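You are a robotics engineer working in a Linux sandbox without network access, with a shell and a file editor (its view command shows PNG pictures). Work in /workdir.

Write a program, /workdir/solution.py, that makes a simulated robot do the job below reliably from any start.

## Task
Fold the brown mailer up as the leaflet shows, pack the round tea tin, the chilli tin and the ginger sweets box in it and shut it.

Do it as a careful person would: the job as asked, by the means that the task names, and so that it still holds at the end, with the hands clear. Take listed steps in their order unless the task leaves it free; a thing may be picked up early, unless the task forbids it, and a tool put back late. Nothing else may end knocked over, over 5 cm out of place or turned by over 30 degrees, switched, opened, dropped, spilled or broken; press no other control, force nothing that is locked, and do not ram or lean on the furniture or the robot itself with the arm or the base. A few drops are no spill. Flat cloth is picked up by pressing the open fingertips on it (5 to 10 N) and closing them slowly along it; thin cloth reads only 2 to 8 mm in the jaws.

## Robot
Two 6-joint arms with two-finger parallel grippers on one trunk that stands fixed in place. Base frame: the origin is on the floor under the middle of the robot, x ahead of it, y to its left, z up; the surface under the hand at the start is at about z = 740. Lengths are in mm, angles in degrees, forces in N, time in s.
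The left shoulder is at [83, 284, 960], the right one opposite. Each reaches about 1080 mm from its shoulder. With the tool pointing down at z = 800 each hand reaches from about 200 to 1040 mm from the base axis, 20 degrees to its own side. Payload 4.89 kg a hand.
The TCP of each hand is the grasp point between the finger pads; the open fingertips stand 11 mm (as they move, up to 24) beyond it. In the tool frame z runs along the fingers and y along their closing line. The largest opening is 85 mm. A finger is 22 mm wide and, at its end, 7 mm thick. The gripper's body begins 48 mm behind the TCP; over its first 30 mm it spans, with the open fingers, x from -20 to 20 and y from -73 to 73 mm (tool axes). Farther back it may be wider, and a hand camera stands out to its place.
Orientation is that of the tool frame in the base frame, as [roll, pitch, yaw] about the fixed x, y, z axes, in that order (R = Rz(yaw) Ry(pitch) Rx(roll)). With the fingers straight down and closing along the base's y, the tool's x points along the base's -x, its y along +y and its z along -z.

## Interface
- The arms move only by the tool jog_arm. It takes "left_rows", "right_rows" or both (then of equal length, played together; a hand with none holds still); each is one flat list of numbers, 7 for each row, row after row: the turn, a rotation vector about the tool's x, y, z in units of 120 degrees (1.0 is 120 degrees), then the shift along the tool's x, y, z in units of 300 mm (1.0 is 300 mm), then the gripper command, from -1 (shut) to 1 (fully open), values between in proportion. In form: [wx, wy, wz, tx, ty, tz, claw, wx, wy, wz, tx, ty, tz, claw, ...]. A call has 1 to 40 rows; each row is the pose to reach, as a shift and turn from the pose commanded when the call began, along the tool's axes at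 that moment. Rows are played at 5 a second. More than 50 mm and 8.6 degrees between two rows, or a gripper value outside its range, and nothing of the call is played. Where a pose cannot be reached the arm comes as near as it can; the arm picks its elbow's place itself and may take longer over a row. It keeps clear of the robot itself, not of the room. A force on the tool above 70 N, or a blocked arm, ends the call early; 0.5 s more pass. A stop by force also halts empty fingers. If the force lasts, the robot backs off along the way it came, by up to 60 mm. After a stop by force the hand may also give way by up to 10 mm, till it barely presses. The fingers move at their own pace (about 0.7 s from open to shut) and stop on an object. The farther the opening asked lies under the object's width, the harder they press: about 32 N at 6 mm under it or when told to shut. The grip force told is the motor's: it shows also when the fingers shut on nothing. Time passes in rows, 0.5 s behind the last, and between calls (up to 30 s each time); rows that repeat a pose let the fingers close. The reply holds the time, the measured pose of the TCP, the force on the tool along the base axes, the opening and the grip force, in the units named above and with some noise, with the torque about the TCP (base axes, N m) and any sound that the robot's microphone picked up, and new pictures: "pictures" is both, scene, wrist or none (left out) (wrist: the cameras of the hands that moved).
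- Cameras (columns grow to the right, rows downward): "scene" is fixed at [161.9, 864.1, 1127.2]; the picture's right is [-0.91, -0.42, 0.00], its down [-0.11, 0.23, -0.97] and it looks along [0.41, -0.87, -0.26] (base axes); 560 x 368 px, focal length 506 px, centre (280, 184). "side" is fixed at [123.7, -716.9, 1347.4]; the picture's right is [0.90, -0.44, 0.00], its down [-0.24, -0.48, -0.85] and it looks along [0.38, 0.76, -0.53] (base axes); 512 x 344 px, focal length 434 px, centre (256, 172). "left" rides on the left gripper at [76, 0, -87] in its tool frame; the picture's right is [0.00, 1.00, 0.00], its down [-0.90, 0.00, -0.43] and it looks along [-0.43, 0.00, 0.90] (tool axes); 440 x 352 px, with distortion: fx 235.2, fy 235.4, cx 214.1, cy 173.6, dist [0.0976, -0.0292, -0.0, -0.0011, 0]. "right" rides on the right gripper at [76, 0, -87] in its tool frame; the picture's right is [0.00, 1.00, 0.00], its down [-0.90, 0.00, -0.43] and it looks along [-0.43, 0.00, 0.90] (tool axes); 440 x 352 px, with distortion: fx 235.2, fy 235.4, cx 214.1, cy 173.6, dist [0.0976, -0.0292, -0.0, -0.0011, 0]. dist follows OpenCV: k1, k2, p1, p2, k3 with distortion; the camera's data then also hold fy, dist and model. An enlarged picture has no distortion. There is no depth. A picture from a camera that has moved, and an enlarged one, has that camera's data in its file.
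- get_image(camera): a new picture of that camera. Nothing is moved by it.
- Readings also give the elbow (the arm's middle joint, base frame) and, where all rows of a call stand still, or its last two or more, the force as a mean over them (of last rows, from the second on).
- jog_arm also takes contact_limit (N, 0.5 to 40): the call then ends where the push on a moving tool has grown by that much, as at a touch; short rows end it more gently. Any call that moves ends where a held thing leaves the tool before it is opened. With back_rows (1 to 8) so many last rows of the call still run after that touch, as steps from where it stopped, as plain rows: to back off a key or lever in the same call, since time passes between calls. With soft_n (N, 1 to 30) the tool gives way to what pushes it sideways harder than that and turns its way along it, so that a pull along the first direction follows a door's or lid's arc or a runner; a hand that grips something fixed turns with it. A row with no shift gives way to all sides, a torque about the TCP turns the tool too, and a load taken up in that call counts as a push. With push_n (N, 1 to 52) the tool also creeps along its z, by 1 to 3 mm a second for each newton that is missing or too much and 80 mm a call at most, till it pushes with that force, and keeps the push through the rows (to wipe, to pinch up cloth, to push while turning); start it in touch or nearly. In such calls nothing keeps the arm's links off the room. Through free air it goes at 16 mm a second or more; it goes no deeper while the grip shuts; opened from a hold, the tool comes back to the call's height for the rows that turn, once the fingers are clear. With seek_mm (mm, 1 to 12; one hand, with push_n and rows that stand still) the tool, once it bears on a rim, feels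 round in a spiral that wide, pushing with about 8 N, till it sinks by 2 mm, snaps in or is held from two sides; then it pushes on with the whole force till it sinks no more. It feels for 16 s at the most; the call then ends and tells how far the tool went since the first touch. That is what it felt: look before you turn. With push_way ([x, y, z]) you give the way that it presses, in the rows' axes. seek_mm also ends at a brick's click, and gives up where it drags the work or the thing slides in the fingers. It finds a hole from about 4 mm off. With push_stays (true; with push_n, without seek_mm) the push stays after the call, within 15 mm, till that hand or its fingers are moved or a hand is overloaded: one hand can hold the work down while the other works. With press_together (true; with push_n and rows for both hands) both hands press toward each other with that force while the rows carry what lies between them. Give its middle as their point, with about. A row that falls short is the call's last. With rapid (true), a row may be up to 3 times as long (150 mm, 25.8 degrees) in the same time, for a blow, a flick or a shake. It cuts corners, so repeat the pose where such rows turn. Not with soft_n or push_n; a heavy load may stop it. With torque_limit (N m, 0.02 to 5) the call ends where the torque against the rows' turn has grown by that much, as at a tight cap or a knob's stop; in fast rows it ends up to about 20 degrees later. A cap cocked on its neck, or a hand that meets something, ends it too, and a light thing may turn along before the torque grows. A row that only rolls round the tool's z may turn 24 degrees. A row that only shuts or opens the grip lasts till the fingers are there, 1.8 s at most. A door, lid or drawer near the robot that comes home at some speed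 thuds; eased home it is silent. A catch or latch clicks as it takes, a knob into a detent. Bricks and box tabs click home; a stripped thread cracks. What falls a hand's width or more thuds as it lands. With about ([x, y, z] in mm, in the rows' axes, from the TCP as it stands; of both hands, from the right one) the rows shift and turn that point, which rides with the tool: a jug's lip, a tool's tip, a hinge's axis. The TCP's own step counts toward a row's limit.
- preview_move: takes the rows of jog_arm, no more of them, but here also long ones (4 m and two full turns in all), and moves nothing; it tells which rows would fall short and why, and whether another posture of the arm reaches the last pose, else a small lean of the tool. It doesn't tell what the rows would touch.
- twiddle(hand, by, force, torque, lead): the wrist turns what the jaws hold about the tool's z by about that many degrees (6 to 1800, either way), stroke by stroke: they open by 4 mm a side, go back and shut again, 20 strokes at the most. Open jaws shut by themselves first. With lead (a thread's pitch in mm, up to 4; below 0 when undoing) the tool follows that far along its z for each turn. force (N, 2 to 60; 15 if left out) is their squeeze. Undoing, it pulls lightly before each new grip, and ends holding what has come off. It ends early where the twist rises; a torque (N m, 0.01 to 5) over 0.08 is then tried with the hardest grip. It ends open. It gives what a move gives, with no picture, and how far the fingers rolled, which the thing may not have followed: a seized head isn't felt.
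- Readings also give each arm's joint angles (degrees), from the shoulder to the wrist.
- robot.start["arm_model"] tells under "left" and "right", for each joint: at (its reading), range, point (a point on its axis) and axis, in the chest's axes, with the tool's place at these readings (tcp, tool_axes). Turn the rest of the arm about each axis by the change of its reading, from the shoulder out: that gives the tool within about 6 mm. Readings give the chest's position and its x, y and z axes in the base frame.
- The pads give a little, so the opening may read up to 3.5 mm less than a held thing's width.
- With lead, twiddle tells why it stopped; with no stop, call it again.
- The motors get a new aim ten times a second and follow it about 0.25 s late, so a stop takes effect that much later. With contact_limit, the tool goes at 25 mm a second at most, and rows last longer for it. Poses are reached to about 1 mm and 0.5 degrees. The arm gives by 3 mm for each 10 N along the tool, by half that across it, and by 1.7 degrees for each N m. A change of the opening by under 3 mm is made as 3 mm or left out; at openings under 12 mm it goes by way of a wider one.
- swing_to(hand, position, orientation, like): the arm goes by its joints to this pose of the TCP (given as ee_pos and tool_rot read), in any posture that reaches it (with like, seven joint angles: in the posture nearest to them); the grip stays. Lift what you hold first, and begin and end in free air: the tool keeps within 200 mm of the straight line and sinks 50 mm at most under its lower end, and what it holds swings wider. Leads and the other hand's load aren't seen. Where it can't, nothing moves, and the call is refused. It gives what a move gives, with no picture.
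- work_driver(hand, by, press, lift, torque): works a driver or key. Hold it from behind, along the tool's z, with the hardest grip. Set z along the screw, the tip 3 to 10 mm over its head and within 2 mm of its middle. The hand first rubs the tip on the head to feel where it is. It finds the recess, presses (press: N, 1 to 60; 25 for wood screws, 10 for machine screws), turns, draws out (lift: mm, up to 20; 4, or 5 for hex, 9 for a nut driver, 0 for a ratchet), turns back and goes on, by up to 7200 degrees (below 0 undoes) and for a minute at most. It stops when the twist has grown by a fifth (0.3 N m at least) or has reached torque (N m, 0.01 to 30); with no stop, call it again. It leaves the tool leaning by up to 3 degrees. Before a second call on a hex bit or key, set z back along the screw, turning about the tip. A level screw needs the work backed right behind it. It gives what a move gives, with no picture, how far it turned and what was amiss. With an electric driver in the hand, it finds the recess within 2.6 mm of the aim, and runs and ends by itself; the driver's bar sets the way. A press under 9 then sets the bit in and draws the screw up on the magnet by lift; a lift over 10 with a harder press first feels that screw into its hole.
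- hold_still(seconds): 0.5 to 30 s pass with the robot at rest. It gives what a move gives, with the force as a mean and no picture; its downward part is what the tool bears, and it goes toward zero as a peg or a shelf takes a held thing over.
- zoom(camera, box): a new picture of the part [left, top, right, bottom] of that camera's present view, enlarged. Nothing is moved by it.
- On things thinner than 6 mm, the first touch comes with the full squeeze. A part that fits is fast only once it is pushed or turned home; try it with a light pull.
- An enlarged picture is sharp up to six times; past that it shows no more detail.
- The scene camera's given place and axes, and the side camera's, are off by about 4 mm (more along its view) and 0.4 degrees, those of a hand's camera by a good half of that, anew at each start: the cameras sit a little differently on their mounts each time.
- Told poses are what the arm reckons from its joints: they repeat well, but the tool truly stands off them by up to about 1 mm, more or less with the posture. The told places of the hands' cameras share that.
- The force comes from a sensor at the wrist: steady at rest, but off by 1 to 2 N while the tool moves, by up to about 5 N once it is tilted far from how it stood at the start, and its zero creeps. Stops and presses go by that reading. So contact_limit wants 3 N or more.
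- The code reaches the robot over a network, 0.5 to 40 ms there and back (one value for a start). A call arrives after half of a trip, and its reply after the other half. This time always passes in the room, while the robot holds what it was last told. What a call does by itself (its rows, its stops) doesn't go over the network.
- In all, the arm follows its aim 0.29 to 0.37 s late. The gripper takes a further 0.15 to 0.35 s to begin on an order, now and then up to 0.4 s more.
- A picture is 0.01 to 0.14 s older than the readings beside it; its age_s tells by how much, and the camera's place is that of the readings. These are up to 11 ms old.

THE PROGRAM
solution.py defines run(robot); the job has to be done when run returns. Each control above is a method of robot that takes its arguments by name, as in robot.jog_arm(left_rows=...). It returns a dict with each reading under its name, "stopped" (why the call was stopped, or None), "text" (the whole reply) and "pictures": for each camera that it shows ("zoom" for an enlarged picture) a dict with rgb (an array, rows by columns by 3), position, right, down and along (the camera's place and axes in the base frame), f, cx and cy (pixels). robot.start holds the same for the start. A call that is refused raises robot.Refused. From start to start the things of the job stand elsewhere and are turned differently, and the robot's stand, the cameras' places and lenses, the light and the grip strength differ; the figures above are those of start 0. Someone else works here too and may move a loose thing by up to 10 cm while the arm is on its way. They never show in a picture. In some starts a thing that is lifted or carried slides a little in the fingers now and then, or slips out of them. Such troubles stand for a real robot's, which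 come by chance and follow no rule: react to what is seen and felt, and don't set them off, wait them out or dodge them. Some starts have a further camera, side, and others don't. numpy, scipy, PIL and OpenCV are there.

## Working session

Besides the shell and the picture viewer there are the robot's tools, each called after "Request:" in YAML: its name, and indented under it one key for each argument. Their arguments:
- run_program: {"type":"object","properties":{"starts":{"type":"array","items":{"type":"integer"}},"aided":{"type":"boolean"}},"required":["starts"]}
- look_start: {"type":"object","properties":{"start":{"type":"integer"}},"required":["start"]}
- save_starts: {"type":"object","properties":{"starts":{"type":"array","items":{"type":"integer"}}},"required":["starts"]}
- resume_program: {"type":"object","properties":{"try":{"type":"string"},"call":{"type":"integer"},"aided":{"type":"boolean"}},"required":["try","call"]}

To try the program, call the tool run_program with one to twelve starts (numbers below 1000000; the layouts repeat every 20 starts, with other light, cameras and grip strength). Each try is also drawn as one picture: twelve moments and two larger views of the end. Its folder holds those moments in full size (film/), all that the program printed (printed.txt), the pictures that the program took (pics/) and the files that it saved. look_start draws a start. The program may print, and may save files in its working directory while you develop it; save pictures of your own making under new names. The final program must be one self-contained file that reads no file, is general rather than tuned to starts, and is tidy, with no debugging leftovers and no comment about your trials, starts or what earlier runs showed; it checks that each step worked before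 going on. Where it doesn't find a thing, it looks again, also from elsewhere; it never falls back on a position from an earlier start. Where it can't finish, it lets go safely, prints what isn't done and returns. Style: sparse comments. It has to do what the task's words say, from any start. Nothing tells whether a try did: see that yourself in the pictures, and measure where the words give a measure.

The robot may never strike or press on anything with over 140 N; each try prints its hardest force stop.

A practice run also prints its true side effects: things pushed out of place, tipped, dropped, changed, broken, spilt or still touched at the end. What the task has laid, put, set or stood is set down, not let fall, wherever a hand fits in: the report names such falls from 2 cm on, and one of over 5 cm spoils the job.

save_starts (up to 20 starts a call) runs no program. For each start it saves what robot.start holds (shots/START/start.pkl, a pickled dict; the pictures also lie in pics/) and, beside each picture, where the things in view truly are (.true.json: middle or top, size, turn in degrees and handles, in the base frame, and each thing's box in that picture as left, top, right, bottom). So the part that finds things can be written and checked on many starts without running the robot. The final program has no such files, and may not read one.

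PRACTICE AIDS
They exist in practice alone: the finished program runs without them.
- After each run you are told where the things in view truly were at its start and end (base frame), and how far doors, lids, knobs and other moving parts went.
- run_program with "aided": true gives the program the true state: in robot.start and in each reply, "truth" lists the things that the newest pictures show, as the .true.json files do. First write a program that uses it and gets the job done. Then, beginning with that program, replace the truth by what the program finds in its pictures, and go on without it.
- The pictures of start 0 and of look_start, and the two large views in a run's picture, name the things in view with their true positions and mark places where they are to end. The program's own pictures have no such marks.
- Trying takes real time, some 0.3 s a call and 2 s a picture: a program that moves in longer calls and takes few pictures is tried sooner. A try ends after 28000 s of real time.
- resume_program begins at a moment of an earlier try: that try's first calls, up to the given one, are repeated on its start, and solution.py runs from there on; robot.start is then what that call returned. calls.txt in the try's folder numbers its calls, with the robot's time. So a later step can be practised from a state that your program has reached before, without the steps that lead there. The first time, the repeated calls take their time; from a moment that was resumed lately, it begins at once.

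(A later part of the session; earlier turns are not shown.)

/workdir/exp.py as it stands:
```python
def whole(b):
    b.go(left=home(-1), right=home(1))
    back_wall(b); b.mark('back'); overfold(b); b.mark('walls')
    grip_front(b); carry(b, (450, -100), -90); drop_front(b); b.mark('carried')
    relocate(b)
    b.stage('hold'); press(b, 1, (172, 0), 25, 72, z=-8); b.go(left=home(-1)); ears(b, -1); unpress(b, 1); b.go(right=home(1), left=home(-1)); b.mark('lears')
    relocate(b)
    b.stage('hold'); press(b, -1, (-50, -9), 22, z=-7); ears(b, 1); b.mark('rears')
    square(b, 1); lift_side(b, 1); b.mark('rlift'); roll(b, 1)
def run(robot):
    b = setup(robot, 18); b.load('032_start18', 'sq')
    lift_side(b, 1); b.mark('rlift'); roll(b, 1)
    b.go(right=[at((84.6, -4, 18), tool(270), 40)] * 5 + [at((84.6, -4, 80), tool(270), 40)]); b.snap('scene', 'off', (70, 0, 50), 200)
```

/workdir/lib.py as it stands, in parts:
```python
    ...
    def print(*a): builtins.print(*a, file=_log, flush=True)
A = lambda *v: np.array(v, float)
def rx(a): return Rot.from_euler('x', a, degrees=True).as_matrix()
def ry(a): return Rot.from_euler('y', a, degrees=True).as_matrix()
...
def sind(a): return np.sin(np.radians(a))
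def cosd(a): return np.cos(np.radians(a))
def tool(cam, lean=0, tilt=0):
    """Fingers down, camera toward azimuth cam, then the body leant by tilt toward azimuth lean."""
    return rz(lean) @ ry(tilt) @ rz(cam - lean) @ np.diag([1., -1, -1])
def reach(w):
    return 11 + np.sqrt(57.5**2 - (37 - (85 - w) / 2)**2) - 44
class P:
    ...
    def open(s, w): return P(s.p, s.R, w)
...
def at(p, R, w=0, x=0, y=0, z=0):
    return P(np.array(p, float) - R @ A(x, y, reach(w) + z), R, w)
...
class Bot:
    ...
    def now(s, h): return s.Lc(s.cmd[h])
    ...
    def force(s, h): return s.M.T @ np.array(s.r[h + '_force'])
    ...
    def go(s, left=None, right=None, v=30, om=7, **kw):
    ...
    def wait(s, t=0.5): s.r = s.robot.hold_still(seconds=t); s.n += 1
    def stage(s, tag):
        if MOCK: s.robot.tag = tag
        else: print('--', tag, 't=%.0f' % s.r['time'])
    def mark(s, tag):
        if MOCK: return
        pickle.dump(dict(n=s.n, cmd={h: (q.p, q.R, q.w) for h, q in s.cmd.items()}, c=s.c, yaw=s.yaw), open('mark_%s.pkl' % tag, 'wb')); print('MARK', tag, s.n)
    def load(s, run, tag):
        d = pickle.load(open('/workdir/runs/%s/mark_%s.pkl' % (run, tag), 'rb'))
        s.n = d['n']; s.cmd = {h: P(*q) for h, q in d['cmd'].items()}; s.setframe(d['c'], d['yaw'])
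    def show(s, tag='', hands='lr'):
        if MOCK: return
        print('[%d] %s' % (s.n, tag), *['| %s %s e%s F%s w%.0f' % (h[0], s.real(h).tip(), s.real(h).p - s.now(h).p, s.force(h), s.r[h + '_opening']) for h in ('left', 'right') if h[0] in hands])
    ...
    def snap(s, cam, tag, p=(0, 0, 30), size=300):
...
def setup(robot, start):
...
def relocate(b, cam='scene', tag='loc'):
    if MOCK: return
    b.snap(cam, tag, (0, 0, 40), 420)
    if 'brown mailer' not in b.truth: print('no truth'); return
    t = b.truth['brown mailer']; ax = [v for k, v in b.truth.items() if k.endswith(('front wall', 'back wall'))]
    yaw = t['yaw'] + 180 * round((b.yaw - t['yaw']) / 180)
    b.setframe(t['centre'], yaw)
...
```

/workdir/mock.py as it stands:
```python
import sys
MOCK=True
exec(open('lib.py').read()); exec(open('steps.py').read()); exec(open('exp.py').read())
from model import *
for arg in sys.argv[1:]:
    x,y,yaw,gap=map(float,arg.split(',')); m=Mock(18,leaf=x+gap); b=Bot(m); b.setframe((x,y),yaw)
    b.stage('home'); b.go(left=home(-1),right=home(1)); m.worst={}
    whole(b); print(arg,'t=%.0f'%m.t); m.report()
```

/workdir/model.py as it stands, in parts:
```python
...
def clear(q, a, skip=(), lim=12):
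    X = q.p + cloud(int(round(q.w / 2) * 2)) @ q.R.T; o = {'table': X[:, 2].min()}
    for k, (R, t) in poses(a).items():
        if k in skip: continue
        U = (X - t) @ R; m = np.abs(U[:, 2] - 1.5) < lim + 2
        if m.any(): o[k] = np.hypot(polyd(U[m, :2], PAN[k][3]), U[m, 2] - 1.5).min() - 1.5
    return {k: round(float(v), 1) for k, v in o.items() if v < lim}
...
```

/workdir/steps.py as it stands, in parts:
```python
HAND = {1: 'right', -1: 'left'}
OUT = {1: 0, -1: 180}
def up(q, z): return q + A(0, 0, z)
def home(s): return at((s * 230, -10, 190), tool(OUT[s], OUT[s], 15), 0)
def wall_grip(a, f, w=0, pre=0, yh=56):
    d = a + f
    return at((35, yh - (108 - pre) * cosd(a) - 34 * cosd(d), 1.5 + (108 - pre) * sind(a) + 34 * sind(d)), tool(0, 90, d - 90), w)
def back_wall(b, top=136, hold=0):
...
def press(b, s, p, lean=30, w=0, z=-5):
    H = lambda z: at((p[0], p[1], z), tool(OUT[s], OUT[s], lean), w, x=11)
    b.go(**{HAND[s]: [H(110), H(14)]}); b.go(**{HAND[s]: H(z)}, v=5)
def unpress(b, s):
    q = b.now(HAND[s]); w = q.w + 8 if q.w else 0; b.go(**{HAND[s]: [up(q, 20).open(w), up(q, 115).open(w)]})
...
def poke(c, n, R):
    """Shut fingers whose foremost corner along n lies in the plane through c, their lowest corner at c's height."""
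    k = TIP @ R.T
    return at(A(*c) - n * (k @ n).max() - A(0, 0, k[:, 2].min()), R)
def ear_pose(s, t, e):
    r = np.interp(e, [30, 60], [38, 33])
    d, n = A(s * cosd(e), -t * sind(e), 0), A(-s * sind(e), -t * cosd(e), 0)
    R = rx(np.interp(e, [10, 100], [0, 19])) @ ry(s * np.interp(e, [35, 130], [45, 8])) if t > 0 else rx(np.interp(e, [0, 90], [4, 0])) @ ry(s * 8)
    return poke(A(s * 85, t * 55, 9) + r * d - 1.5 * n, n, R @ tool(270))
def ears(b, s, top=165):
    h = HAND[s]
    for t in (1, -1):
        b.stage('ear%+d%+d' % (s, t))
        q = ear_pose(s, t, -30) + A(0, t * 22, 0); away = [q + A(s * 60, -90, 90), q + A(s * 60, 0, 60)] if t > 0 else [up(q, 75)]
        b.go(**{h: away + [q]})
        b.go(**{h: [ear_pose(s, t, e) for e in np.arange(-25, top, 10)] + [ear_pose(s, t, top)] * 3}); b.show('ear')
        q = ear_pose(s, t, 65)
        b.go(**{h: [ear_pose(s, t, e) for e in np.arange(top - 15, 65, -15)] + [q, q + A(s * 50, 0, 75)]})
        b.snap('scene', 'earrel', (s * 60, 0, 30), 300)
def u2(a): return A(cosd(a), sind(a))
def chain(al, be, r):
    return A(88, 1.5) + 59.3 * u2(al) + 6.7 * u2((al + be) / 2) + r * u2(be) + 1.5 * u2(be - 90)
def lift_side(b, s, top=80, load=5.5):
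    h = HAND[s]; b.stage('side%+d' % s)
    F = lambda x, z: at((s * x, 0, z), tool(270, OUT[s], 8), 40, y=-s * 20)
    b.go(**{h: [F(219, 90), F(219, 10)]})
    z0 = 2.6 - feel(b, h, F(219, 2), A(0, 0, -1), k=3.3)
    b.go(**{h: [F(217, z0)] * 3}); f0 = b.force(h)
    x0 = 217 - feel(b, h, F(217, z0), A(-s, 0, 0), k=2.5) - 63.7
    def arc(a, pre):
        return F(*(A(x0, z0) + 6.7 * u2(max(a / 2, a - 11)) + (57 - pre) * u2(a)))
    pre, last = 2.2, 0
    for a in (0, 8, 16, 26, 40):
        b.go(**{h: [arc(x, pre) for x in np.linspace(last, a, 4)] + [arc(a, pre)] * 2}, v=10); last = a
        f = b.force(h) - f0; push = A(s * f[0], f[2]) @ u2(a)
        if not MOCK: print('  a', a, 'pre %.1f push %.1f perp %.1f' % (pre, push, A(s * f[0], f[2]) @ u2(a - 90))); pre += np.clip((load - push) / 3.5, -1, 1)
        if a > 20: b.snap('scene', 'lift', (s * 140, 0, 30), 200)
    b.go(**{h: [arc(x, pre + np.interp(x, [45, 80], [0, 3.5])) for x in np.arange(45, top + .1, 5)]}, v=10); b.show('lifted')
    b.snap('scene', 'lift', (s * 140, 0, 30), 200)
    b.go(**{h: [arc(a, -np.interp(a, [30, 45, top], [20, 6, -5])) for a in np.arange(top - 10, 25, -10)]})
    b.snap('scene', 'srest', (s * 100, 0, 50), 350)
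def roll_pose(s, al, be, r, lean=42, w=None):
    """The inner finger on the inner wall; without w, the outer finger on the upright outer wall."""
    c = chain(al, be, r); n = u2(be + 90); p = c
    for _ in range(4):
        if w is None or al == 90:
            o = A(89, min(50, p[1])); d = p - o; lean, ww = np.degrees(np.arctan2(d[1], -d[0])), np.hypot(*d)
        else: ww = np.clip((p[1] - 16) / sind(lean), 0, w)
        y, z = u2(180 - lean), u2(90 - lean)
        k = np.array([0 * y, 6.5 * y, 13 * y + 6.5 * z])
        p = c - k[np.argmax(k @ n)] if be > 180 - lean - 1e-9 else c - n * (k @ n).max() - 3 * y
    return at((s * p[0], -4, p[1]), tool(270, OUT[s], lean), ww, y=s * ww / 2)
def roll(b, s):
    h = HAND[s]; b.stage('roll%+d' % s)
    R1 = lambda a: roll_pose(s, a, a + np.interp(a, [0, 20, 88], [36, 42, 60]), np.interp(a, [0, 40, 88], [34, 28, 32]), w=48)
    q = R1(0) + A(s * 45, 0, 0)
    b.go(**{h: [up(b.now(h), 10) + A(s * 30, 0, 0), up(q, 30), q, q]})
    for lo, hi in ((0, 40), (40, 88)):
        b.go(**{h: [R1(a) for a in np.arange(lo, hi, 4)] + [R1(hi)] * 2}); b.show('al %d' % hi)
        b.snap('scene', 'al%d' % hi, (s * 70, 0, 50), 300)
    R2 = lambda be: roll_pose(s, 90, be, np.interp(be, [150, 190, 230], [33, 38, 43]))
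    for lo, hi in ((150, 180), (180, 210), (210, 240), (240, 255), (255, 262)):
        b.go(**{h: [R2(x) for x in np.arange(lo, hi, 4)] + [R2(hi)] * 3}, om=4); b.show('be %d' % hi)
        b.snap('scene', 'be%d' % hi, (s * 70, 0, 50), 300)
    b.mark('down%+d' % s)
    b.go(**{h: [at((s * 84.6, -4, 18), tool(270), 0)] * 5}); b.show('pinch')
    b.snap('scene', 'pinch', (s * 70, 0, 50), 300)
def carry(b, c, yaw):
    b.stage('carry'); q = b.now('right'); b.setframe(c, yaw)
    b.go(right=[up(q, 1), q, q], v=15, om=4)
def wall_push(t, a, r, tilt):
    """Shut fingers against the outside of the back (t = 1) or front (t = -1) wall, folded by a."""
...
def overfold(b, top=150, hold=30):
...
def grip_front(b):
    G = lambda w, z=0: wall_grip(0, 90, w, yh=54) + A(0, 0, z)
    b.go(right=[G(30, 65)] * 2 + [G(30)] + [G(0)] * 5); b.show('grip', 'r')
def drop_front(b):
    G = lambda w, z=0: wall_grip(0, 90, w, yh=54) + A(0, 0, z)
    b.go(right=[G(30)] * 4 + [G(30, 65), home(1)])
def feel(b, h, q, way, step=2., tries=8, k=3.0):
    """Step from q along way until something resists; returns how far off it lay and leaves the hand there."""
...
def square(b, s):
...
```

Request:
resume_program:
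  try: "032_start18"
  call: 71
  aided: true

```text
start 18: the program ran to its end; ended at 284 s after 40 calls; force stops 0; side effects: parcel is still touched; picture: runs/034_start18/film.png
truly, at the start (base frame, mm): brown mailer middle [460.0, -147.0, 741.0], turned -88.0 degrees; round tea tin middle [468.0, 153.0, 751.0], turned 128.0 degrees; brown mailer inside top [464.0, -147.0, 743.0], turned -88.0 degrees; chilli tin middle [572.0, 208.0, 752.0], turned 128.0 degrees; ginger sweets box middle [619.0, 106.0, 750.0], turned -68.0 degrees; brown mailer right back ear middle [546.0, -253.0, 741.0], turned to 0.0 degrees (shut 90.0, open 0.0); brown mailer right lid wing middle [629.0, -240.0, 741.0], turned to 0.0 degrees (shut 90.0, open 0.0); brown mailer right outer wall middle [464.0, -265.0, 741.0], turned to -0.0 degrees (shut 90.0, open 0.0); brown mailer right wall top middle [465.0, -298.0, 741.0], turned to 0.0 degrees (shut 90.0, open 0.0); brown mailer right inner wall middle [467.0, -330.0, 741.0], turned to 0.0 degrees (shut 90.0, open 0.0); brown mailer back wall middle [543.0, -144.0, 741.0], turned to -0.0 degrees (shut 90.0, open 0.0); brown mailer lid middle [625.0, -141.0, 741.0], turned to -0.0 degrees (shut 90.0, open 0.0); brown mailer right front ear middle [382.0, -259.0, 741.0], turned to -0.0 degrees (shut 90.0, open 0.0); brown mailer tuck flap middle [703.0, -138.0, 741.0], turned to -0.0 degrees (shut 90.0, open 0.0); brown mailer front wall middle [377.0, -150.0, 741.0], turned to 0.0 degrees (shut 90.0, open 0.0); mailer leaflet middle [864.0, -226.0, 873.0], turned -85.0 degrees
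truly, at the end (base frame, mm): brown mailer middle [463.0, -137.0, 741.0], turned -91.0 degrees; round tea tin middle [468.0, 153.0, 751.0], turned 128.0 degrees; brown mailer inside top [467.0, -137.0, 743.0], turned -91.0 degrees; chilli tin middle [572.0, 208.0, 752.0], turned 128.0 degrees; ginger sweets box middle [619.0, 106.0, 750.0], turned -68.0 degrees; brown mailer right wall top middle [461.0, -223.0, 801.0], turned to 75.4 degrees (shut 90.0, open 0.0); brown mailer left back ear middle [498.0, -51.0, 772.0], turned to 83.6 degrees (shut 90.0, open 0.0); brown mailer left front ear middle [425.0, -34.0, 771.0], turned to 43.8 degrees (shut 90.0, open 0.0); brown mailer front wall middle [406.0, -136.0, 771.0], turned to 84.2 degrees (shut 90.0, open 0.0); brown mailer right inner wall middle [461.0, -219.0, 773.0], turned to 103.7 degrees (shut 90.0, open 0.0); brown mailer right outer wall middle [461.0, -226.0, 771.0], turned to 89.7 degrees (shut 90.0, open 0.0); brown mailer right lid wing middle [526.0, -237.0, 853.0], turned to 0.3 degrees (shut 90.0, open 0.0); brown mailer left outer wall middle [465.0, -19.0, 742.0], turned to 0.1 degrees (shut 90.0, open 0.0); brown mailer right front ear middle [427.0, -222.0, 772.0], turned to 89.5 degrees (shut 90.0, open 0.0); brown mailer right back ear middle [494.0, -223.0, 772.0], turned to 89.5 degrees (shut 90.0, open 0.0); brown mailer back wall middle [520.0, -139.0, 771.0], turned to 84.1 degrees (shut 90.0, open 0.0)
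truly, parts that move: brown mailer right back ear turns from 90 (shut) to 0 (open) degrees: 0 at the start, -7.9 to 159.9 on the way, 89.5 at the end; brown mailer right lid wing turns from 90 (shut) to 0 (open) degrees: 0 at the start, 0 to 0.3 on the way, 0.3 at the end; brown mailer right outer wall turns from 90 (shut) to 0 (open) degrees: -0 at the start, -0.1 to 90.5 on the way, 89.7 at the end; brown mailer right wall top turns from 90 (shut) to 0 (open) degrees: 0 at the start, -0.9 to 90.8 on the way, 75.4 at the end; brown mailer right inner wall turns from 90 (shut) to 0 (open) degrees: 0 at the start, 0 to 109.9 on the way, 103.7 at the end; brown mailer back wall turns from 90 (shut) to 0 (open) degrees: -0 at the start, -0 to 144.7 on the way, 84.1 at the end; brown mailer lid turns from 90 (shut) to 0 (open) degrees: -0 at the start, -0 to 1.2 on the way, 0.2 at the end; brown mailer right front ear turns from 90 (shut) to 0 (open) degrees: -0 at the start, -23.5 to 165.4 on the way, 89.5 at the end
```

```bash
cd /workdir; ./L | cut -c1-240 | sed 's/Ltop 1, //; s/Lback ear 84, //; s/Lfront ear 44, //; s/| l [^|]*//'; ./M 4 0.6
```

```text
/workdir/runs/034_start18
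-- side+1 t=229
   feel: cmd 4.0 f 5.1 -> 2.5, real 1.6
   feel: cmd 8.0 f 5.8 -> 5.7, real 6.6
  a 0 pre 2.2 push 6.3 perp -0.1
  a 8 pre 2.0 push 5.5 perp 0.7
  a 16 pre 2.0 push 5.5 perp 0.7
  a 26 pre 2.0 push 6.1 perp 1.2
   <86 lift> box [1.0 1.0 1.0] yaw 0 tilt 0, back 86, front 88, Rback ear 83, Rfront ear 77, Rinner 11, Router 2, Rtop 11
  a 40 pre 1.8 push 4.6 perp 1.9
   <88 lift> box [1.0 1.0 1.0] yaw 0 tilt 0, back 86, front 88, Rback ear 83, Rfront ear 77, Rinner 16, Router 1, Rtop 22
[89] lifted | r [139.4 -0.1 59.8] e[0.1 -0.1 -0.1] F[1.7 -0.2 1.5] w41
   <90 lift> box [1.0 1.0 1.0] yaw 0 tilt 0, back 86, front 88, Rback ear 83, Rfront ear 77, Rinner 15, Router 7, Rtop 58
   <92 srest> box [1.0 1.0 1.0] yaw 0 tilt 0, back 86, front 88, Rinner 5, Rtop 27
MARK rlift 92
-- roll+1 t=256
[94] al 40 | r [164.8 -3.9 55.6] e[-0.4 0.0 0.5] F[3.0 1.5 2.3] w48
   <95 al40> box [1.0 2.0 1.0] yaw 0 tilt 0, back 86, front 87, Rback ear 83, Rfront ear 78, Rinner 12, Router 29, Rtop 51
[96] al 88 | r [78.2 -3.8 69.3] e[-0.2 0.2 0.4] F[1.9 -0.2 3.3] w48
   <97 al88> box [1.0 2.0 1.0] yaw 0 tilt 0, back 84, front 83, Rback ear 89, Rfront ear 89, Rinner 11, Router 86, Rtop 48
[98] be 180 | r [67.6 -3.6 59.1] e[-0.3 0.3 0.2] F[2.1 0.1 2.3] w48
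   <99 be180> box [1.0 2.0 1.0] yaw 0 tilt 0, back 84, front 83, Rback ear 90, Rfront ear 90, Rinner 14, Router 90, Rtop 69
[100] be 210 | r [68.1 -3.5 47.1] e[0.3 0.6 1.7] F[3.5 -0.7 5.1] w44
   <101 be210> box [1.0 2.0 1.0] yaw 0 tilt 0, back 84, front 84, Rback ear 92, Rfront ear 92, Rinner 24, Router 90, Rtop 88
[102] be 240 | r [74.4 -3.4 27.1] e[0.4 0.6 1.0] F[2.3 0.3 2.0] w31
   <103 be240> box [-0.0 2.0 1.0] yaw 0 tilt 0, back 84, front 84, Rback ear 90, Rfront ear 90, Rinner 57, Router 90, Rtop 90
[104] be 255 | r [79.2 -3.3 22.8] e[0.2 0.7 2.3] F[0.9 -0.5 7.0] w22
   <105 be255> box [-0.0 2.0 1.0] yaw 0 tilt 0, back 84, front 84, Rback ear 90, Rfront ear 90, Rinner 71, Router 90, Rtop 91
[106] be 262 | r [80.4 -3.4 23.2] e[-0.9 0.6 4.1] F[1.5 0.9 10.4] w20
   <107 be262> box [-0.0 2.0 1.0] yaw 0 tilt 0, back 84, front 84, Rback ear 89, Rfront ear 89, Rinner 79, Router 89, Rtop 86
MARK down+1 107
[108] pinch | r [85.1 -3.3 23.1] e[0.4 0.7 5.4] F[3.4 -0.0 15.1] w9
   <109 pinch> box [-0.0 2.0 1.0] yaw 0 tilt 0, back 84, front 84, Rback ear 90, Rfront ear 90, Rinner 110, Router 90, Rtop 70
   <111 off> box [-0.0 2.0 1.0] yaw 0 tilt 0, back 84, front 84, Rback ear 90, Rfront ear 90, Rinner 104, Router 90, Rtop 75
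```

```bash
cd /workdir; python3 - <<'E'
s=open('exp.py').read()
s=s[:s.index('def run(robot)')]+'''def run(robot):
    b = setup(robot, 18); b.load('034_start18', 'down+1')
    T = lambda: print([l for l in b.r['text'].split('\\n') if not l.startswith(('time', 'left_', 'right_', 'chest', 'left joints', 'right joints'))], [k for k in b.r if not k.startswith(('left', 'right'))])
    b.go(right=[at((84.6, -4, 22), tool(270), 0)] * 5); T(); b.show('pinch'); b.snap('scene', 'pinch', (70, 0, 50), 200)
    b.go(right=[at((84.6, -4, 22), tool(270), 40)] * 5 + [at((84.6, -4, 80), tool(270), 40)]); T(); b.snap('scene', 'off', (70, 0, 50), 200)
    b.go(right=[at((84.6, -4, 72), tool(270), 0)] * 4)
    for z in (63, 61, 59, 56, 53):
        b.go(right=[at((84.6, -4, z), tool(270), 0)] * 3); T(); b.show('z %d' % z, 'r'); b.snap('scene', 'z', (70, 0, 50), 200)
    b.go(right=[at((84.6, -4, 100), tool(270), 0)]); b.snap('scene', 'off', (70, 0, 50), 200)
    b.go(right=[at((60, 0, 130), tool(270), 0)]); unpress(b, -1); b.go(left=home(-1)); b.go(right=at((20, -10, 100), tool(180), 60)); b.snap('right', 'in', (80, 0, 10), 160)
'''
open('exp.py','w').write(s.replace("b.go(right=at((20, -10, 100), tool(180), 60)); b.snap('right', 'in', (80, 0, 10), 160)","b.go(right=home(1)); b.snap('left', 'in', (80, 0, 20), 200)"))
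E
```

```text
(no output)
```

Request:
resume_program:
  try: "034_start18"
  call: 107
  aided: true

```text
start 18: the program ran to its end; ended at 302 s after 22 calls; force stops 0; side effects: none; picture: runs/035_start18/film.png
truly, at the start (base frame, mm): brown mailer middle [460.0, -147.0, 741.0], turned -88.0 degrees; round tea tin middle [468.0, 153.0, 751.0], turned 128.0 degrees; brown mailer inside top [464.0, -147.0, 743.0], turned -88.0 degrees; chilli tin middle [572.0, 208.0, 752.0], turned 128.0 degrees; ginger sweets box middle [619.0, 106.0, 750.0], turned -68.0 degrees; brown mailer right back ear middle [546.0, -253.0, 741.0], turned to 0.0 degrees (shut 90.0, open 0.0); brown mailer right lid wing middle [629.0, -240.0, 741.0], turned to 0.0 degrees (shut 90.0, open 0.0); brown mailer right outer wall middle [464.0, -265.0, 741.0], turned to -0.0 degrees (shut 90.0, open 0.0); brown mailer right wall top middle [465.0, -298.0, 741.0], turned to 0.0 degrees (shut 90.0, open 0.0); brown mailer right inner wall middle [467.0, -330.0, 741.0], turned to 0.0 degrees (shut 90.0, open 0.0); brown mailer back wall middle [543.0, -144.0, 741.0], turned to -0.0 degrees (shut 90.0, open 0.0); brown mailer lid middle [625.0, -141.0, 741.0], turned to -0.0 degrees (shut 90.0, open 0.0); brown mailer right front ear middle [382.0, -259.0, 741.0], turned to -0.0 degrees (shut 90.0, open 0.0); brown mailer tuck flap middle [703.0, -138.0, 741.0], turned to -0.0 degrees (shut 90.0, open 0.0); brown mailer front wall middle [377.0, -150.0, 741.0], turned to 0.0 degrees (shut 90.0, open 0.0); mailer leaflet middle [864.0, -226.0, 873.0], turned -85.0 degrees
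truly, at the end (base frame, mm): brown mailer middle [462.0, -137.0, 741.0], turned -91.0 degrees; round tea tin middle [468.0, 153.0, 751.0], turned 128.0 degrees; chilli tin middle [572.0, 208.0, 752.0], turned 128.0 degrees; ginger sweets box middle [619.0, 106.0, 750.0], turned -68.0 degrees; brown mailer left lid wing middle [522.0, -40.0, 853.0], turned to 0.2 degrees (shut 90.0, open 0.0); brown mailer right lid wing middle [518.0, -237.0, 853.0], turned to 0.3 degrees (shut 90.0, open 0.0); brown mailer right wall top middle [460.0, -222.0, 801.0], turned to 90.5 degrees (shut 90.0, open 0.0); brown mailer left inner wall middle [466.0, 46.0, 742.0], turned to 0.6 degrees (shut 90.0, open 0.0); brown mailer left front ear middle [426.0, -34.0, 770.0], turned to 43.8 degrees (shut 90.0, open 0.0); brown mailer left wall top middle [466.0, 14.0, 742.0], turned to 0.9 degrees (shut 90.0, open 0.0); brown mailer right outer wall middle [460.0, -225.0, 771.0], turned to 89.5 degrees (shut 90.0, open 0.0); brown mailer right front ear middle [429.0, -221.0, 770.0], turned to 89.4 degrees (shut 90.0, open 0.0); brown mailer left back ear middle [496.0, -50.0, 770.0], turned to 83.6 degrees (shut 90.0, open 0.0); brown mailer right inner wall middle [460.0, -218.0, 771.0], turned to 88.9 degrees (shut 90.0, open 0.0); brown mailer left outer wall middle [465.0, -19.0, 742.0], turned to 0.1 degrees (shut 90.0, open 0.0); brown mailer tuck flap middle [522.0, -138.0, 931.0], turned to 0.1 degrees (shut 90.0, open 0.0)
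truly, parts that move: brown mailer right back ear turns from 90 (shut) to 0 (open) degrees: 0 at the start, 0 to 91.8 on the way, 89.4 at the end; brown mailer right lid wing turns from 90 (shut) to 0 (open) degrees: 0 at the start, 0 to 0.3 on the way, 0.3 at the end; brown mailer right outer wall turns from 90 (shut) to 0 (open) degrees: -0 at the start, -0 to 90.5 on the way, 89.5 at the end; brown mailer right wall top turns from 90 (shut) to 0 (open) degrees: 0 at the start, 0 to 90.8 on the way, 90.5 at the end; brown mailer right inner wall turns from 90 (shut) to 0 (open) degrees: 0 at the start, 0 to 110.5 on the way, 88.9 at the end; brown mailer back wall turns from 90 (shut) to 0 (open) degrees: -0 at the start, -0 to 88 on the way, 88 at the end; brown mailer lid turns from 90 (shut) to 0 (open) degrees: -0 at the start, -0 to 0.2 on the way, 0.2 at the end; brown mailer right front ear turns from 90 (shut) to 0 (open) degrees: -0 at the start, -0 to 91.5 on the way, 89.4 at the end
```

```bash
cd /workdir; ./L | cut -c1-330 | sed 's/Ltop 1, //; s/Lback ear 84, //; s/Lfront ear 44, //; s/| l [^|]*//'; ./M 3 0.7 pinch off in_
```

```text
/workdir/runs/035_start18
[] ['stopped', 'text', 'time', 'chest position', 'chest axes', 'truth', 'pictures']
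[108] pinch | r [84.9 -3.3 24.2] e[0.3 0.6 2.5] F[3.6 1.6 5.3] w9
   <109 pinch> box [-0.0 2.0 1.0] yaw 0 tilt 0, back 84, front 84, Rback ear 90, Rfront ear 90, Rinner 110, Router 90, Rtop 70
[] ['stopped', 'text', 'time', 'chest position', 'chest axes', 'truth', 'pictures']
   <111 off> box [-0.0 2.0 1.0] yaw 0 tilt 0, back 84, front 84, Rback ear 90, Rfront ear 90, Rinner 104, Router 90, Rtop 75
[] ['stopped', 'text', 'time', 'chest position', 'chest axes', 'truth', 'pictures']
[113] z 63 | r [84.1 -3.5 63.4] e[-0.5 0.4 0.4] F[-0.2 -0.4 0.6] w0
   <114 z> box [-0.0 2.0 1.0] yaw 0 tilt 0, back 84, front 84, Rback ear 89, Rfront ear 89, Rinner 103, Router 90, Rtop 76
  [115] ['heard: click, click']
['heard: click, click'] ['stopped', 'text', 'time', 'chest position', 'chest axes', 'heard', 'truth', 'pictures']
[115] z 61 | r [84.0 -3.4 62.8] e[-0.6 0.5 1.8] F[-0.0 0.1 3.5] w0
   <116 z> box [-0.0 2.0 1.0] yaw 0 tilt 0, back 88, front 88, Rback ear 90, Rfront ear 90, Rinner 98, Router 90, Rtop 81
[] ['stopped', 'text', 'time', 'chest position', 'chest axes', 'truth', 'pictures']
[117] z 59 | r [83.6 -3.4 62.5] e[-1.0 0.5 3.5] F[-0.1 -1.5 10.0] w0
   <118 z> box [-0.0 2.0 1.0] yaw 0 tilt 0, back 88, front 88, Rback ear 90, Rfront ear 90, Rinner 98, Router 90, Rtop 81
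[] ['stopped', 'text', 'time', 'chest position', 'chest axes', 'truth', 'pictures']
[119] z 56 | r [83.4 -3.5 62.2] e[-1.2 0.4 6.2] F[-0.6 -2.5 15.0] w0
   <120 z> box [-0.0 2.0 1.0] yaw 0 tilt 0, back 88, front 88, Rback ear 90, Rfront ear 90, Rinner 95, Router 90, Rtop 84
[] ['stopped', 'text', 'time', 'chest position', 'chest axes', 'truth', 'pictures']
[121] z 53 | r [83.7 -3.5 61.3] e[-0.9 0.5 8.3] F[-1.6 -6.2 21.5] w0
   <122 z> box [-0.0 2.0 1.0] yaw 0 tilt 0, back 88, front 88, Rback ear 90, Rfront ear 90, Rinner 90, Router 90, Rtop 91
   <124 off> box [-0.0 2.0 1.0] yaw 0 tilt 0, back 88, front 88, Rback ear 89, Rfront ear 89, Rinner 89, Router 90, Rtop 90
   <129 in> box [-0.0 1.0 1.0] yaw 0 tilt 0, Linner 1, Rback ear 89, Rfront ear 89, Rinner 89, Router 90, Rtop 90
```

View /workdir/v/m.png

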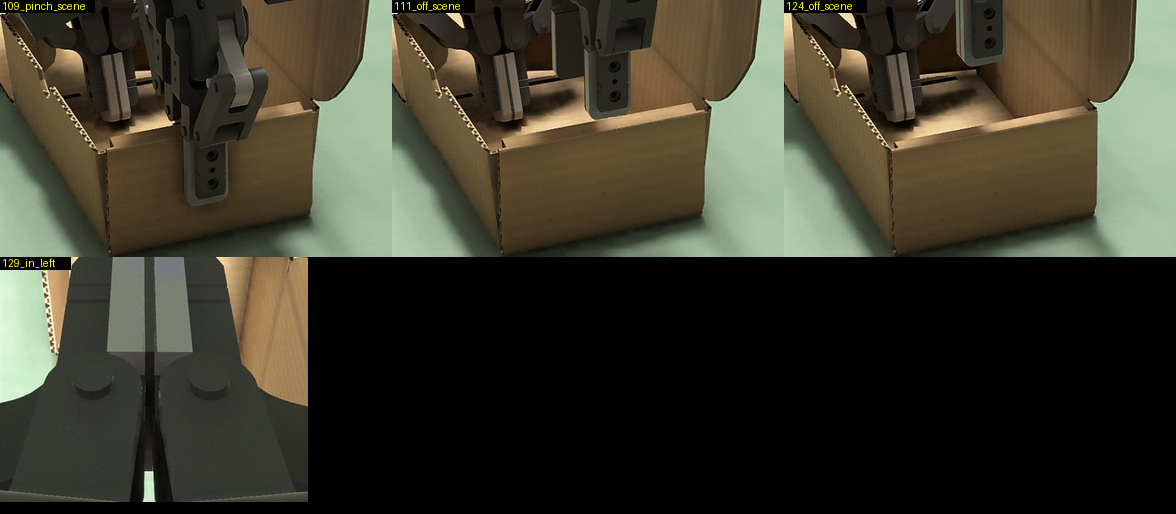

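```bash
cd /workdir; python3 - <<'E'
s=open('steps.py').read()
a=s.index('def ear_pose'); z=s.index('def u2')
s=s[:a]+'''def ear_pose(s, t, e):
    r = np.interp(e, [30, 60], [38, 33])
    d, n = A(s * cosd(e), -t * sind(e), 0), A(-s * sind(e), -t * cosd(e), 0)
    R = rx(np.interp(e, [10, 100], [0, 19])) @ ry(s * np.interp(e, [50, 150], [45, 14])) if t > 0 else rx(np.interp(e, [0, 60, 110], [14, 12, 0])) @ ry(s * np.interp(e, [0, 60, 120, 150], [12, 25, 25, 16]))
    return poke(A(s * 85, t * 55, 7 + 4 * max(0, sind(e))) + r * d - 1.5 * n, n, R @ tool(270))
def ears(b, s, top=155, hold=15):
    h = HAND[s]
    for t in (1, -1):
        b.stage('ear%+d%+d' % (s, t))
        q = ear_pose(s, t, -20) + A(0, t * 22, 0); away = [q + A(s * 60, -90, 90), q + A(s * 60, 0, 60)] if t > 0 else [up(q, 75)]
        b.go(**{h: away + [q]})
        b.go(**{h: [ear_pose(s, t, e) for e in np.arange(-15, top, 10)] + [ear_pose(s, t, top)] * 2}); b.show('ear'); b.wait(hold)
        q = ear_pose(s, t, 70)
        b.go(**{h: [ear_pose(s, t, e) for e in np.arange(top - 12, 70, -12)] + [q, q + A(s * 50, 0, 75)]})
        b.snap('scene', 'earrel', (s * 60, 0, 30), 300)
'''+s[z:]
a=s.index('def lift_side'); z=s.index('def roll_pose')
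s=s[:a]+'''def lift_side(b, s, top=95, load=5.5):
    h = HAND[s]; b.stage('side%+d' % s)
    F = lambda x, z: at((s * x, 0, z), tool(270, OUT[s], 8), 40, y=-s * 20)
    b.go(**{h: [F(221, 90), F(221, 10)]})
    z0 = 2.6 - feel(b, h, F(221, 2), A(0, 0, -1), k=3.3)
    b.go(**{h: [F(217, z0)] * 3}); f0 = b.force(h)
    x0 = 217 - feel(b, h, F(217, z0), A(-s, 0, 0), k=2.8) - 63.7
    def arc(a, pre):
        return F(*(A(x0, z0) + 6.7 * u2(max(a / 2, a - 11)) + (57 - pre) * u2(a)))
    pre, last = 2., 0
    for a in (8, 20, 36):
        b.go(**{h: [arc(x, pre) for x in np.linspace(last, a, 5)] + [arc(a, pre)] * 2}, v=10); last = a
        f = b.force(h) - f0; push = A(s * f[0], f[2]) @ u2(a)
        if not MOCK: print('  a', a, 'pre %.1f push %.1f perp %.1f' % (pre, push, A(s * f[0], f[2]) @ u2(a - 90))); pre += np.clip((load - push) / 3.5, -1, 1)
    b.go(**{h: [arc(x, pre + np.interp(x, [40, 60, 95], [0, 2, 10])) for x in np.arange(40, top + .1, 5)]}, v=10); b.show('lifted')
    b.snap('scene', 'lift', (s * 140, 0, 30), 200)
    b.go(**{h: [arc(a, -np.interp(a, [30, 45, top], [20, 6, -10])) for a in np.arange(top - 10, 25, -10)]})
    b.snap('scene', 'srest', (s * 100, 0, 50), 350)
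'''+s[z:]
a=s.index('def roll(b'); z=s.index('def carry')
s=s[:a]+'''def roll(b, s):
    h = HAND[s]; b.stage('roll%+d' % s)
    R1 = lambda a: roll_pose(s, a, a + np.interp(a, [0, 20, 88], [36, 42, 60]), np.interp(a, [0, 40, 88], [34, 28, 32]), w=48)
    R2 = lambda be: roll_pose(s, 90, be, np.interp(be, [150, 190, 230, 250, 262], [33, 38, 42, 42, 39]))
    q = R1(0) + A(s * 45, 0, 0)
    b.go(**{h: [up(b.now(h), 10) + A(s * 30, 0, 0), up(q, 30), q, q]})
    b.go(**{h: [R1(a) for a in np.arange(0, 89, 4)] + [R2(150)] * 2}); b.show('al 88')
    b.go(**{h: [R2(x) for x in np.arange(154, 263, 4)] + [R2(262)] * 2}, om=4); b.show('be 262')
    G = lambda w, z=23: at((s * 84.6, -4, z), tool(270), w)
    b.go(**{h: [G(0)] * 5}); b.show('pinch')
    b.snap('scene', 'pinch', (s * 70, 0, 50), 300)
    b.go(**{h: [G(0).open(30)] * 4 + [G(30, 75)]})
    b.snap('scene', 'let', (s * 70, 0, 50), 300)
def seat(b, s):
    h = HAND[s]; b.stage('seat%+d' % s)
    S = lambda z: at((s * 83.5, -4, z), tool(270, OUT[s], 20), 0, y=-s * 6.5)
    b.go(**{h: [S(78)] * 2 + [S(66)]}); b.go(**{h: [S(52)] * 3}, v=4); b.show('seated')
    b.snap('scene', 'seat', (s * 70, 0, 50), 300)
'''+s[z:]
s=s.replace("""    G = lambda w, z=0: wall_grip(0, 90, w, yh=54) + A(0, 0, z)
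    b.go(right=[G(30, 65)] * 2 + [G(30)] + [G(0)] * 5); b.show('grip', 'r')""","""    G = lambda w, z=0, y=0: wall_grip(0, 90, w, yh=54) + A(0, y, z)
    b.go(right=[G(56, 65, -10)] * 2 + [G(56, 4, -10), G(44, 3, -6), G(30, 2, -3), G(16, 1)] + [G(0)] * 5); b.show('grip', 'r')""")
open('steps.py','w').write(s)
open('exp.py','w').write('''def walls_up(b):
    overfold(b); b.mark('walls')
    grip_front(b); carry(b, (450, -100), -90); drop_front(b); b.mark('carried')
    relocate(b)
def sides(b):
    b.stage('hold'); press(b, 1, (50, -9), 22, z=-8); b.go(left=home(-1)); ears(b, -1); b.go(left=home(-1)); b.mark('lears')
    b.stage('hold'); press(b, -1, (-50, -9), 22, z=-8); unpress(b, 1); b.go(right=home(1)); ears(b, 1); b.mark('rears')
    square(b, 1); b.mark('sq'); lift_side(b, 1); roll(b, 1); seat(b, 1); b.mark('right')
    unpress(b, -1); b.go(left=home(-1)); lift_side(b, -1); roll(b, -1); seat(b, -1); unpress(b, -1); unpress(b, 1); b.go(left=home(-1), right=home(1)); b.mark('left')
    relocate(b)
def whole(b):
    b.go(left=home(-1), right=home(1))
    back_wall(b); b.mark('back'); walls_up(b); sides(b)
def run(robot):
    b = setup(robot, 18); b.load('032_start18', 'walls')
    grip_front(b); carry(b, (450, -100), -90); drop_front(b); b.mark('carried'); relocate(b); sides(b)
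''')
E
cat > t9.py <<'E'
MOCK=True
exec(open('lib.py').read()); exec(open('steps.py').read())
import model
from model import *
full=model.cloud
def upper(w):
    X=full(w); return X[X[:,2]<reach(w)-25]
model.cloud=upper
s,n=1,'R'
for t in (1,-1):
    for e in (-15,0,30,60,90,120,140,155):
        print(t,e,[clear(ear_pose(s,t,e),{'front':w,'back':w,n+'fe':e if t<0 else -10,n+'be':e if t>0 else 88},lim=7) for w in (84,90)])
E
python3 t9.py; python3 mock.py 400,-130,-90,330
```

```text
1 -15 [{'Rbe': -1.4, 'Rwing': 6.9}, {'Rbe': -1.5}]
1 0 [{'Rbe': 0.8}, {'Rbe': 1.9}]
1 30 [{}, {}]
1 60 [{}, {}]
1 90 [{}, {}]
1 120 [{}, {}]
1 140 [{}, {}]
1 155 [{}, {'Rwing': 5.5}]
-1 -15 [{'Rfe': 1.8}, {'Rfe': 5.5}]
-1 0 [{'Rfe': 3.2}, {'Rfe': 4.7}]
-1 30 [{'Rfe': 6.2}, {}]
-1 60 [{}, {}]
-1 90 [{}, {}]
-1 120 [{'Rfe': 6.3}, {'Rfe': 5.0}]
-1 140 [{'Rfe': 2.2}, {'Rfe': -1.4}]
-1 155 [{'Rfe': -1.1}, {'front': 4.7, 'Rfe': -1.5}]
400,-130,-90,330 t=351
   unpin      pair 35 hand/hand
   ear+1-1    lim 3 r2 | self 28 r:sh2/w2
   roll+1     pair 37 hand/hand
```

```bash
cd /workdir; python3 - <<'E'
s=open('steps.py').read()
s=s.replace("rx(np.interp(e, [0, 60, 110], [14, 12, 0])) @ ry(s * np.interp(e, [0, 60, 120, 150], [12, 25, 25, 16]))","rx(np.interp(e, [0, 40, 90, 140], [12, 10, 0, -5])) @ ry(s * np.interp(e, [0, 30, 80], [8, 14, 22]))")
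open('steps.py','w').write(s)
s=open('exp.py').read().replace("(450, -100)","(460, -70)")
open('exp.py','w').write(s)
E
python3 t9.py | tail -8; python3 mock.py 400,-130,-90,330
```

```text
-1 -15 [{'Rfe': -0.5}, {'Rfe': 3.3}]
-1 0 [{'Rfe': 1.5}, {'Rfe': 1.8}]
-1 30 [{'Rfe': 4.5}, {}]
-1 60 [{'Rfe': 6.0}, {}]
-1 90 [{'Rfe': 5.8}, {}]
-1 120 [{}, {'Rfe': 5.2}]
-1 140 [{'Rfe': 6.5}, {'Rfe': 2.2, 'Rbe': 4.9}]
-1 155 [{'Rfe': 3.9}, {'Rfe': -1.0}]
400,-130,-90,330 t=352
   unpin      pair 35 hand/hand
   roll+1     pair 37 hand/hand
```

Request:
resume_program:
  try: "032_start18"
  call: 40
  aided: true

```text
start 18: the program crashed; ended at 366 s after 80 calls; force stops 1, the hardest at 70 N; side effects: parcel left inner is still touched; pa tea is still touched; picture: runs/036_start18/film.png
truly, at the start (base frame, mm): brown mailer middle [460.0, -147.0, 741.0], turned -88.0 degrees; round tea tin middle [468.0, 153.0, 751.0], turned 128.0 degrees; brown mailer inside top [464.0, -147.0, 743.0], turned -88.0 degrees; chilli tin middle [572.0, 208.0, 752.0], turned 128.0 degrees; ginger sweets box middle [619.0, 106.0, 750.0], turned -68.0 degrees; brown mailer right back ear middle [546.0, -253.0, 741.0], turned to 0.0 degrees (shut 90.0, open 0.0); brown mailer right lid wing middle [629.0, -240.0, 741.0], turned to 0.0 degrees (shut 90.0, open 0.0); brown mailer right outer wall middle [464.0, -265.0, 741.0], turned to -0.0 degrees (shut 90.0, open 0.0); brown mailer right wall top middle [465.0, -298.0, 741.0], turned to 0.0 degrees (shut 90.0, open 0.0); brown mailer right inner wall middle [467.0, -330.0, 741.0], turned to 0.0 degrees (shut 90.0, open 0.0); brown mailer back wall middle [543.0, -144.0, 741.0], turned to -0.0 degrees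 (shut 90.0, open 0.0); brown mailer lid middle [625.0, -141.0, 741.0], turned to -0.0 degrees (shut 90.0, open 0.0); brown mailer right front ear middle [382.0, -259.0, 741.0], turned to -0.0 degrees (shut 90.0, open 0.0); brown mailer tuck flap middle [703.0, -138.0, 741.0], turned to -0.0 degrees (shut 90.0, open 0.0); brown mailer front wall middle [377.0, -150.0, 741.0], turned to 0.0 degrees (shut 90.0, open 0.0); mailer leaflet middle [864.0, -226.0, 873.0], turned -85.0 degrees
truly, at the end (base frame, mm): brown mailer middle [465.0, -111.0, 742.0], turned -89.0 degrees; round tea tin middle [466.0, 123.0, 751.0], turned 132.0 degrees; brown mailer inside top [469.0, -111.0, 743.0], turned -89.0 degrees; chilli tin middle [572.0, 208.0, 752.0], turned 128.0 degrees; ginger sweets box middle [619.0, 106.0, 750.0], turned -68.0 degrees; brown mailer left inner wall middle [462.0, 72.0, 741.0], turned to 0.0 degrees (shut 90.0, open 0.0); brown mailer right front ear middle [436.0, -197.0, 771.0], turned to 89.8 degrees (shut 90.0, open 0.0); brown mailer right back ear middle [500.0, -196.0, 772.0], turned to 88.0 degrees (shut 90.0, open 0.0); brown mailer left wall top middle [462.0, 39.0, 741.0], turned to -0.0 degrees (shut 90.0, open 0.0); brown mailer front wall middle [410.0, -112.0, 771.0], turned to 87.8 degrees (shut 90.0, open 0.0); brown mailer back wall middle [523.0, -110.0, 771.0], turned to 83.7 degrees (shut 90.0, open 0.0); brown mailer lid middle [532.0, -110.0, 852.0], turned to -0.9 degrees (shut 90.0, open 0.0); brown mailer right lid wing middle [534.0, -209.0, 853.0], turned to 0.2 degrees (shut 90.0, open 0.0); brown mailer right outer wall middle [468.0, -229.0, 742.0], turned to 0.2 degrees (shut 90.0, open 0.0); brown mailer left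 outer wall middle [463.0, 7.0, 742.0], turned to -0.0 degrees (shut 90.0, open 0.0); brown mailer right wall top middle [468.0, -262.0, 742.0], turned to 11.7 degrees (shut 90.0, open 0.0)
truly, parts that move: brown mailer right back ear turns from 90 (shut) to 0 (open) degrees: 0 at the start, -7.9 to 148.2 on the way, 88 at the end; brown mailer right lid wing turns from 90 (shut) to 0 (open) degrees: 0 at the start, 0 to 0.3 on the way, 0.2 at the end; brown mailer right outer wall turns from 90 (shut) to 0 (open) degrees: -0 at the start, -0 to 1.9 on the way, 0.2 at the end; brown mailer right wall top turns from 90 (shut) to 0 (open) degrees: 0 at the start, 0 to 29.3 on the way, 11.7 at the end; brown mailer right inner wall turns from 90 (shut) to 0 (open) degrees: 0 at the start, 0 to 72.6 on the way, 49.3 at the end; brown mailer back wall turns from 90 (shut) to 0 (open) degrees: -0 at the start, -0 to 144.7 on the way, 83.7 at the end; brown mailer lid turns from 90 (shut) to 0 (open) degrees: -0 at the start, -1.1 to 1.2 on the way, -0.9 at the end; brown mailer right front ear turns from 90 (shut) to 0 (open) degrees: -0 at the start, -23.5 to 155.3 on the way, 89.8 at the end
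Traceback (most recent call last):
  File "solution.py", line 7, in run
    g['run'](robot)
    ~~~~~~~~^^^^^^^
  File "exp.py", line 16, in run
    grip_front(b); carry(b, (460, -70), -90); drop_front(b); b.mark('carried'); relocate(b); sides(b)
                                                                                             ~~~~~^^^
  File "exp.py", line 9, in sides
    unpress(b, -1); b.go(left=home(-1)); lift_side(b, -1); roll(b, -1); seat(b, -1); unpress(b, -1); unpress(b, 1); b.go(left=home(-1), right=home(1)); b.mark('left')
                                         ~~~~~~~~~^^^^^^^
  File "steps.py", line 73, in lift_side
    x0 = 217 - feel(b, h, F(217, z0), A(-s, 0, 0), k=2.8) - 63.7
         ~~~~^~~~~~~~~~~~~~~~~~~~~~~~~~~~~~~~~~~~~~~~~~~~
TypeError: unsupported operand type(s) for -: 'int' and 'NoneType'
```

```bash
cd /workdir; ./L | cut -c1-230 | sed 's/Ltop -\?1, //; s/Linner 1, //; s/ tilt 0//; s/ e\[[^]]*\]//g'; ./M 5 0.5
```

```text
/workdir/runs/036_start18
[41] grip | r [35.2 -53.0 36.0] F[0.4 -0.9 5.1] w3
-- carry t=146
MARK carried 43
   <44 loc> box [1.0 1.0 1.0] yaw 0, back 81, front 88, Lback ear -8, Lfront ear -10, lid 1
-- hold t=152
-- ear-1+1 t=160
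[49] ear | l [-60.9 29.6 13.1] F[-1.8 -0.4 1.0] w0 | r [40.1 -7.8 6.2] F[2.0 -3.7 29.3] w0
   <52 earrel> box [0.0 0.0 1.0] yaw 0, back 80, front 88, Lback ear 91, Rback ear -8, Rfront ear -10
-- ear-1-1 t=188
[54] ear | l [-61.1 -27.8 11.2] F[-0.8 0.6 -0.5] w0 | r [40.0 -7.0 6.1] F[1.7 -3.0 28.7] w0
   <57 earrel> box [0.0 1.0 1.0] yaw 0, back 80, front 83, Lfront ear 92, Rback ear -8, Rfront ear -10
MARK lears 58
-- hold t=217
-- ear+1+1 t=225
[64] ear | l [-39.2 -8.0 6.5] F[-2.8 -4.2 27.4] w0 | r [60.7 29.4 14.6] F[1.3 -1.5 -0.1] w0
   <67 earrel> box [0.0 1.0 1.0] yaw 0, back 80, front 83, Lback ear 91, Lfront ear 92, Rback ear 88
-- ear+1-1 t=253
[69] ear | l [-39.0 -7.2 6.4] F[-2.5 -2.6 26.8] w0 | r [60.6 -28.2 12.7] F[1.6 1.2 2.2] w0
   <72 earrel> box [0.0 2.0 1.0] yaw 0, back 80, front 83, Lback ear 91, Lfront ear 91, Rfront ear 93
MARK rears 72
-- square t=278
[73] back | l [-38.9 -6.9 6.4] F[-2.2 -2.3 27.1] w0 | r [69.6 84.0 38.5] F[1.4 1.0 3.7] w0
[74] front | l [-39.1 -6.9 6.7] F[-1.9 -1.8 26.2] w0 | r [64.7 -90.4 91.2] F[0.5 -0.8 -0.1] w0
   <75 sq> box [0.0 2.0 1.0] yaw 0, back 86, front 88, Lback ear 91, Lfront ear 91, lid -1, Rback ear 88, Rfront ear 93
MARK sq 75
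-- side+1 t=290
   feel: cmd 4.0 f 6.4 -> 2.1, real 1.4
   feel: cmd 8.0 f 3.8 -> 6.6, real 6.7
  a 8 pre 2.0 push 6.1 perp 0.5
  a 20 pre 1.8 push 6.6 perp 2.2
  a 36 pre 1.5 push 5.8 perp 2.7
[89] lifted | l [-39.2 -6.6 6.7] F[-2.0 -1.6 26.5] w0 | r [123.4 0.3 55.8] F[2.1 -0.1 1.6] w40
   <90 lift> box [0.0 2.0 1.0] yaw 0, back 86, front 88, Lback ear 91, Lfront ear 91, Rback ear 88, Rfront ear 93, Rinner 73, Rtop 29
   <92 srest> box [0.0 2.0 1.0] yaw 0, back 86, front 88, Lback ear 91, Lfront ear 91, lid -1, Rback ear 88, Rinner 34, Rtop 13
-- roll+1 t=315
[94] al 88 | l [-39.2 -6.5 6.7] F[-1.7 -1.3 26.1] w0 | r [72.7 -3.5 68.1] F[1.6 0.8 2.3] w48
[95] be 262 | l [-39.2 -6.4 6.7] F[-1.9 -1.4 26.3] w0 | r [81.0 -3.5 23.3] F[-0.7 -0.1 -0.1] w14
[96] pinch | l [-39.2 -6.4 6.7] F[-1.6 -1.2 26.5] w0 | r [84.6 -3.8 23.0] F[-1.2 -1.1 1.1] w3
   <97 pinch> box [0.0 2.0 1.0] yaw 0, back 86, front 88, Lback ear 91, Lfront ear 91, Rback ear 88, Rfront ear 90, Rinner 49, Rtop 12
   <99 let> box [0.0 2.0 1.0] yaw 0, back 86, front 88, Lback ear 91, Lfront ear 91, Rback ear 88, Rfront ear 90, Rinner 49
-- seat+1 t=334
[101] seated | l [-39.1 -6.4 6.7] F[-1.5 -1.0 26.3] w0 | r [76.9 -3.8 54.7] F[0.4 -0.0 1.1] w0
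   <102 seat> box [0.0 2.0 1.0] yaw 0, back 86, front 88, Lback ear 91, Lfront ear 91, Rback ear 88, Rfront ear 90, Rinner 49, Rtop 12
MARK right 102
-- side-1 t=342
  [105] ['stopped in row 16 (left hand): the force on the tool passed its limit at 70 N (the readings are from after the stop); the commanded pose is now the measured one']
   feel: cmd 6.0 f 4.0 -> 4.8, real 3.4
  [110] ['stopped in row 3 (left hand): the held thing left the tool; the commanded pose is now the measured one']
```

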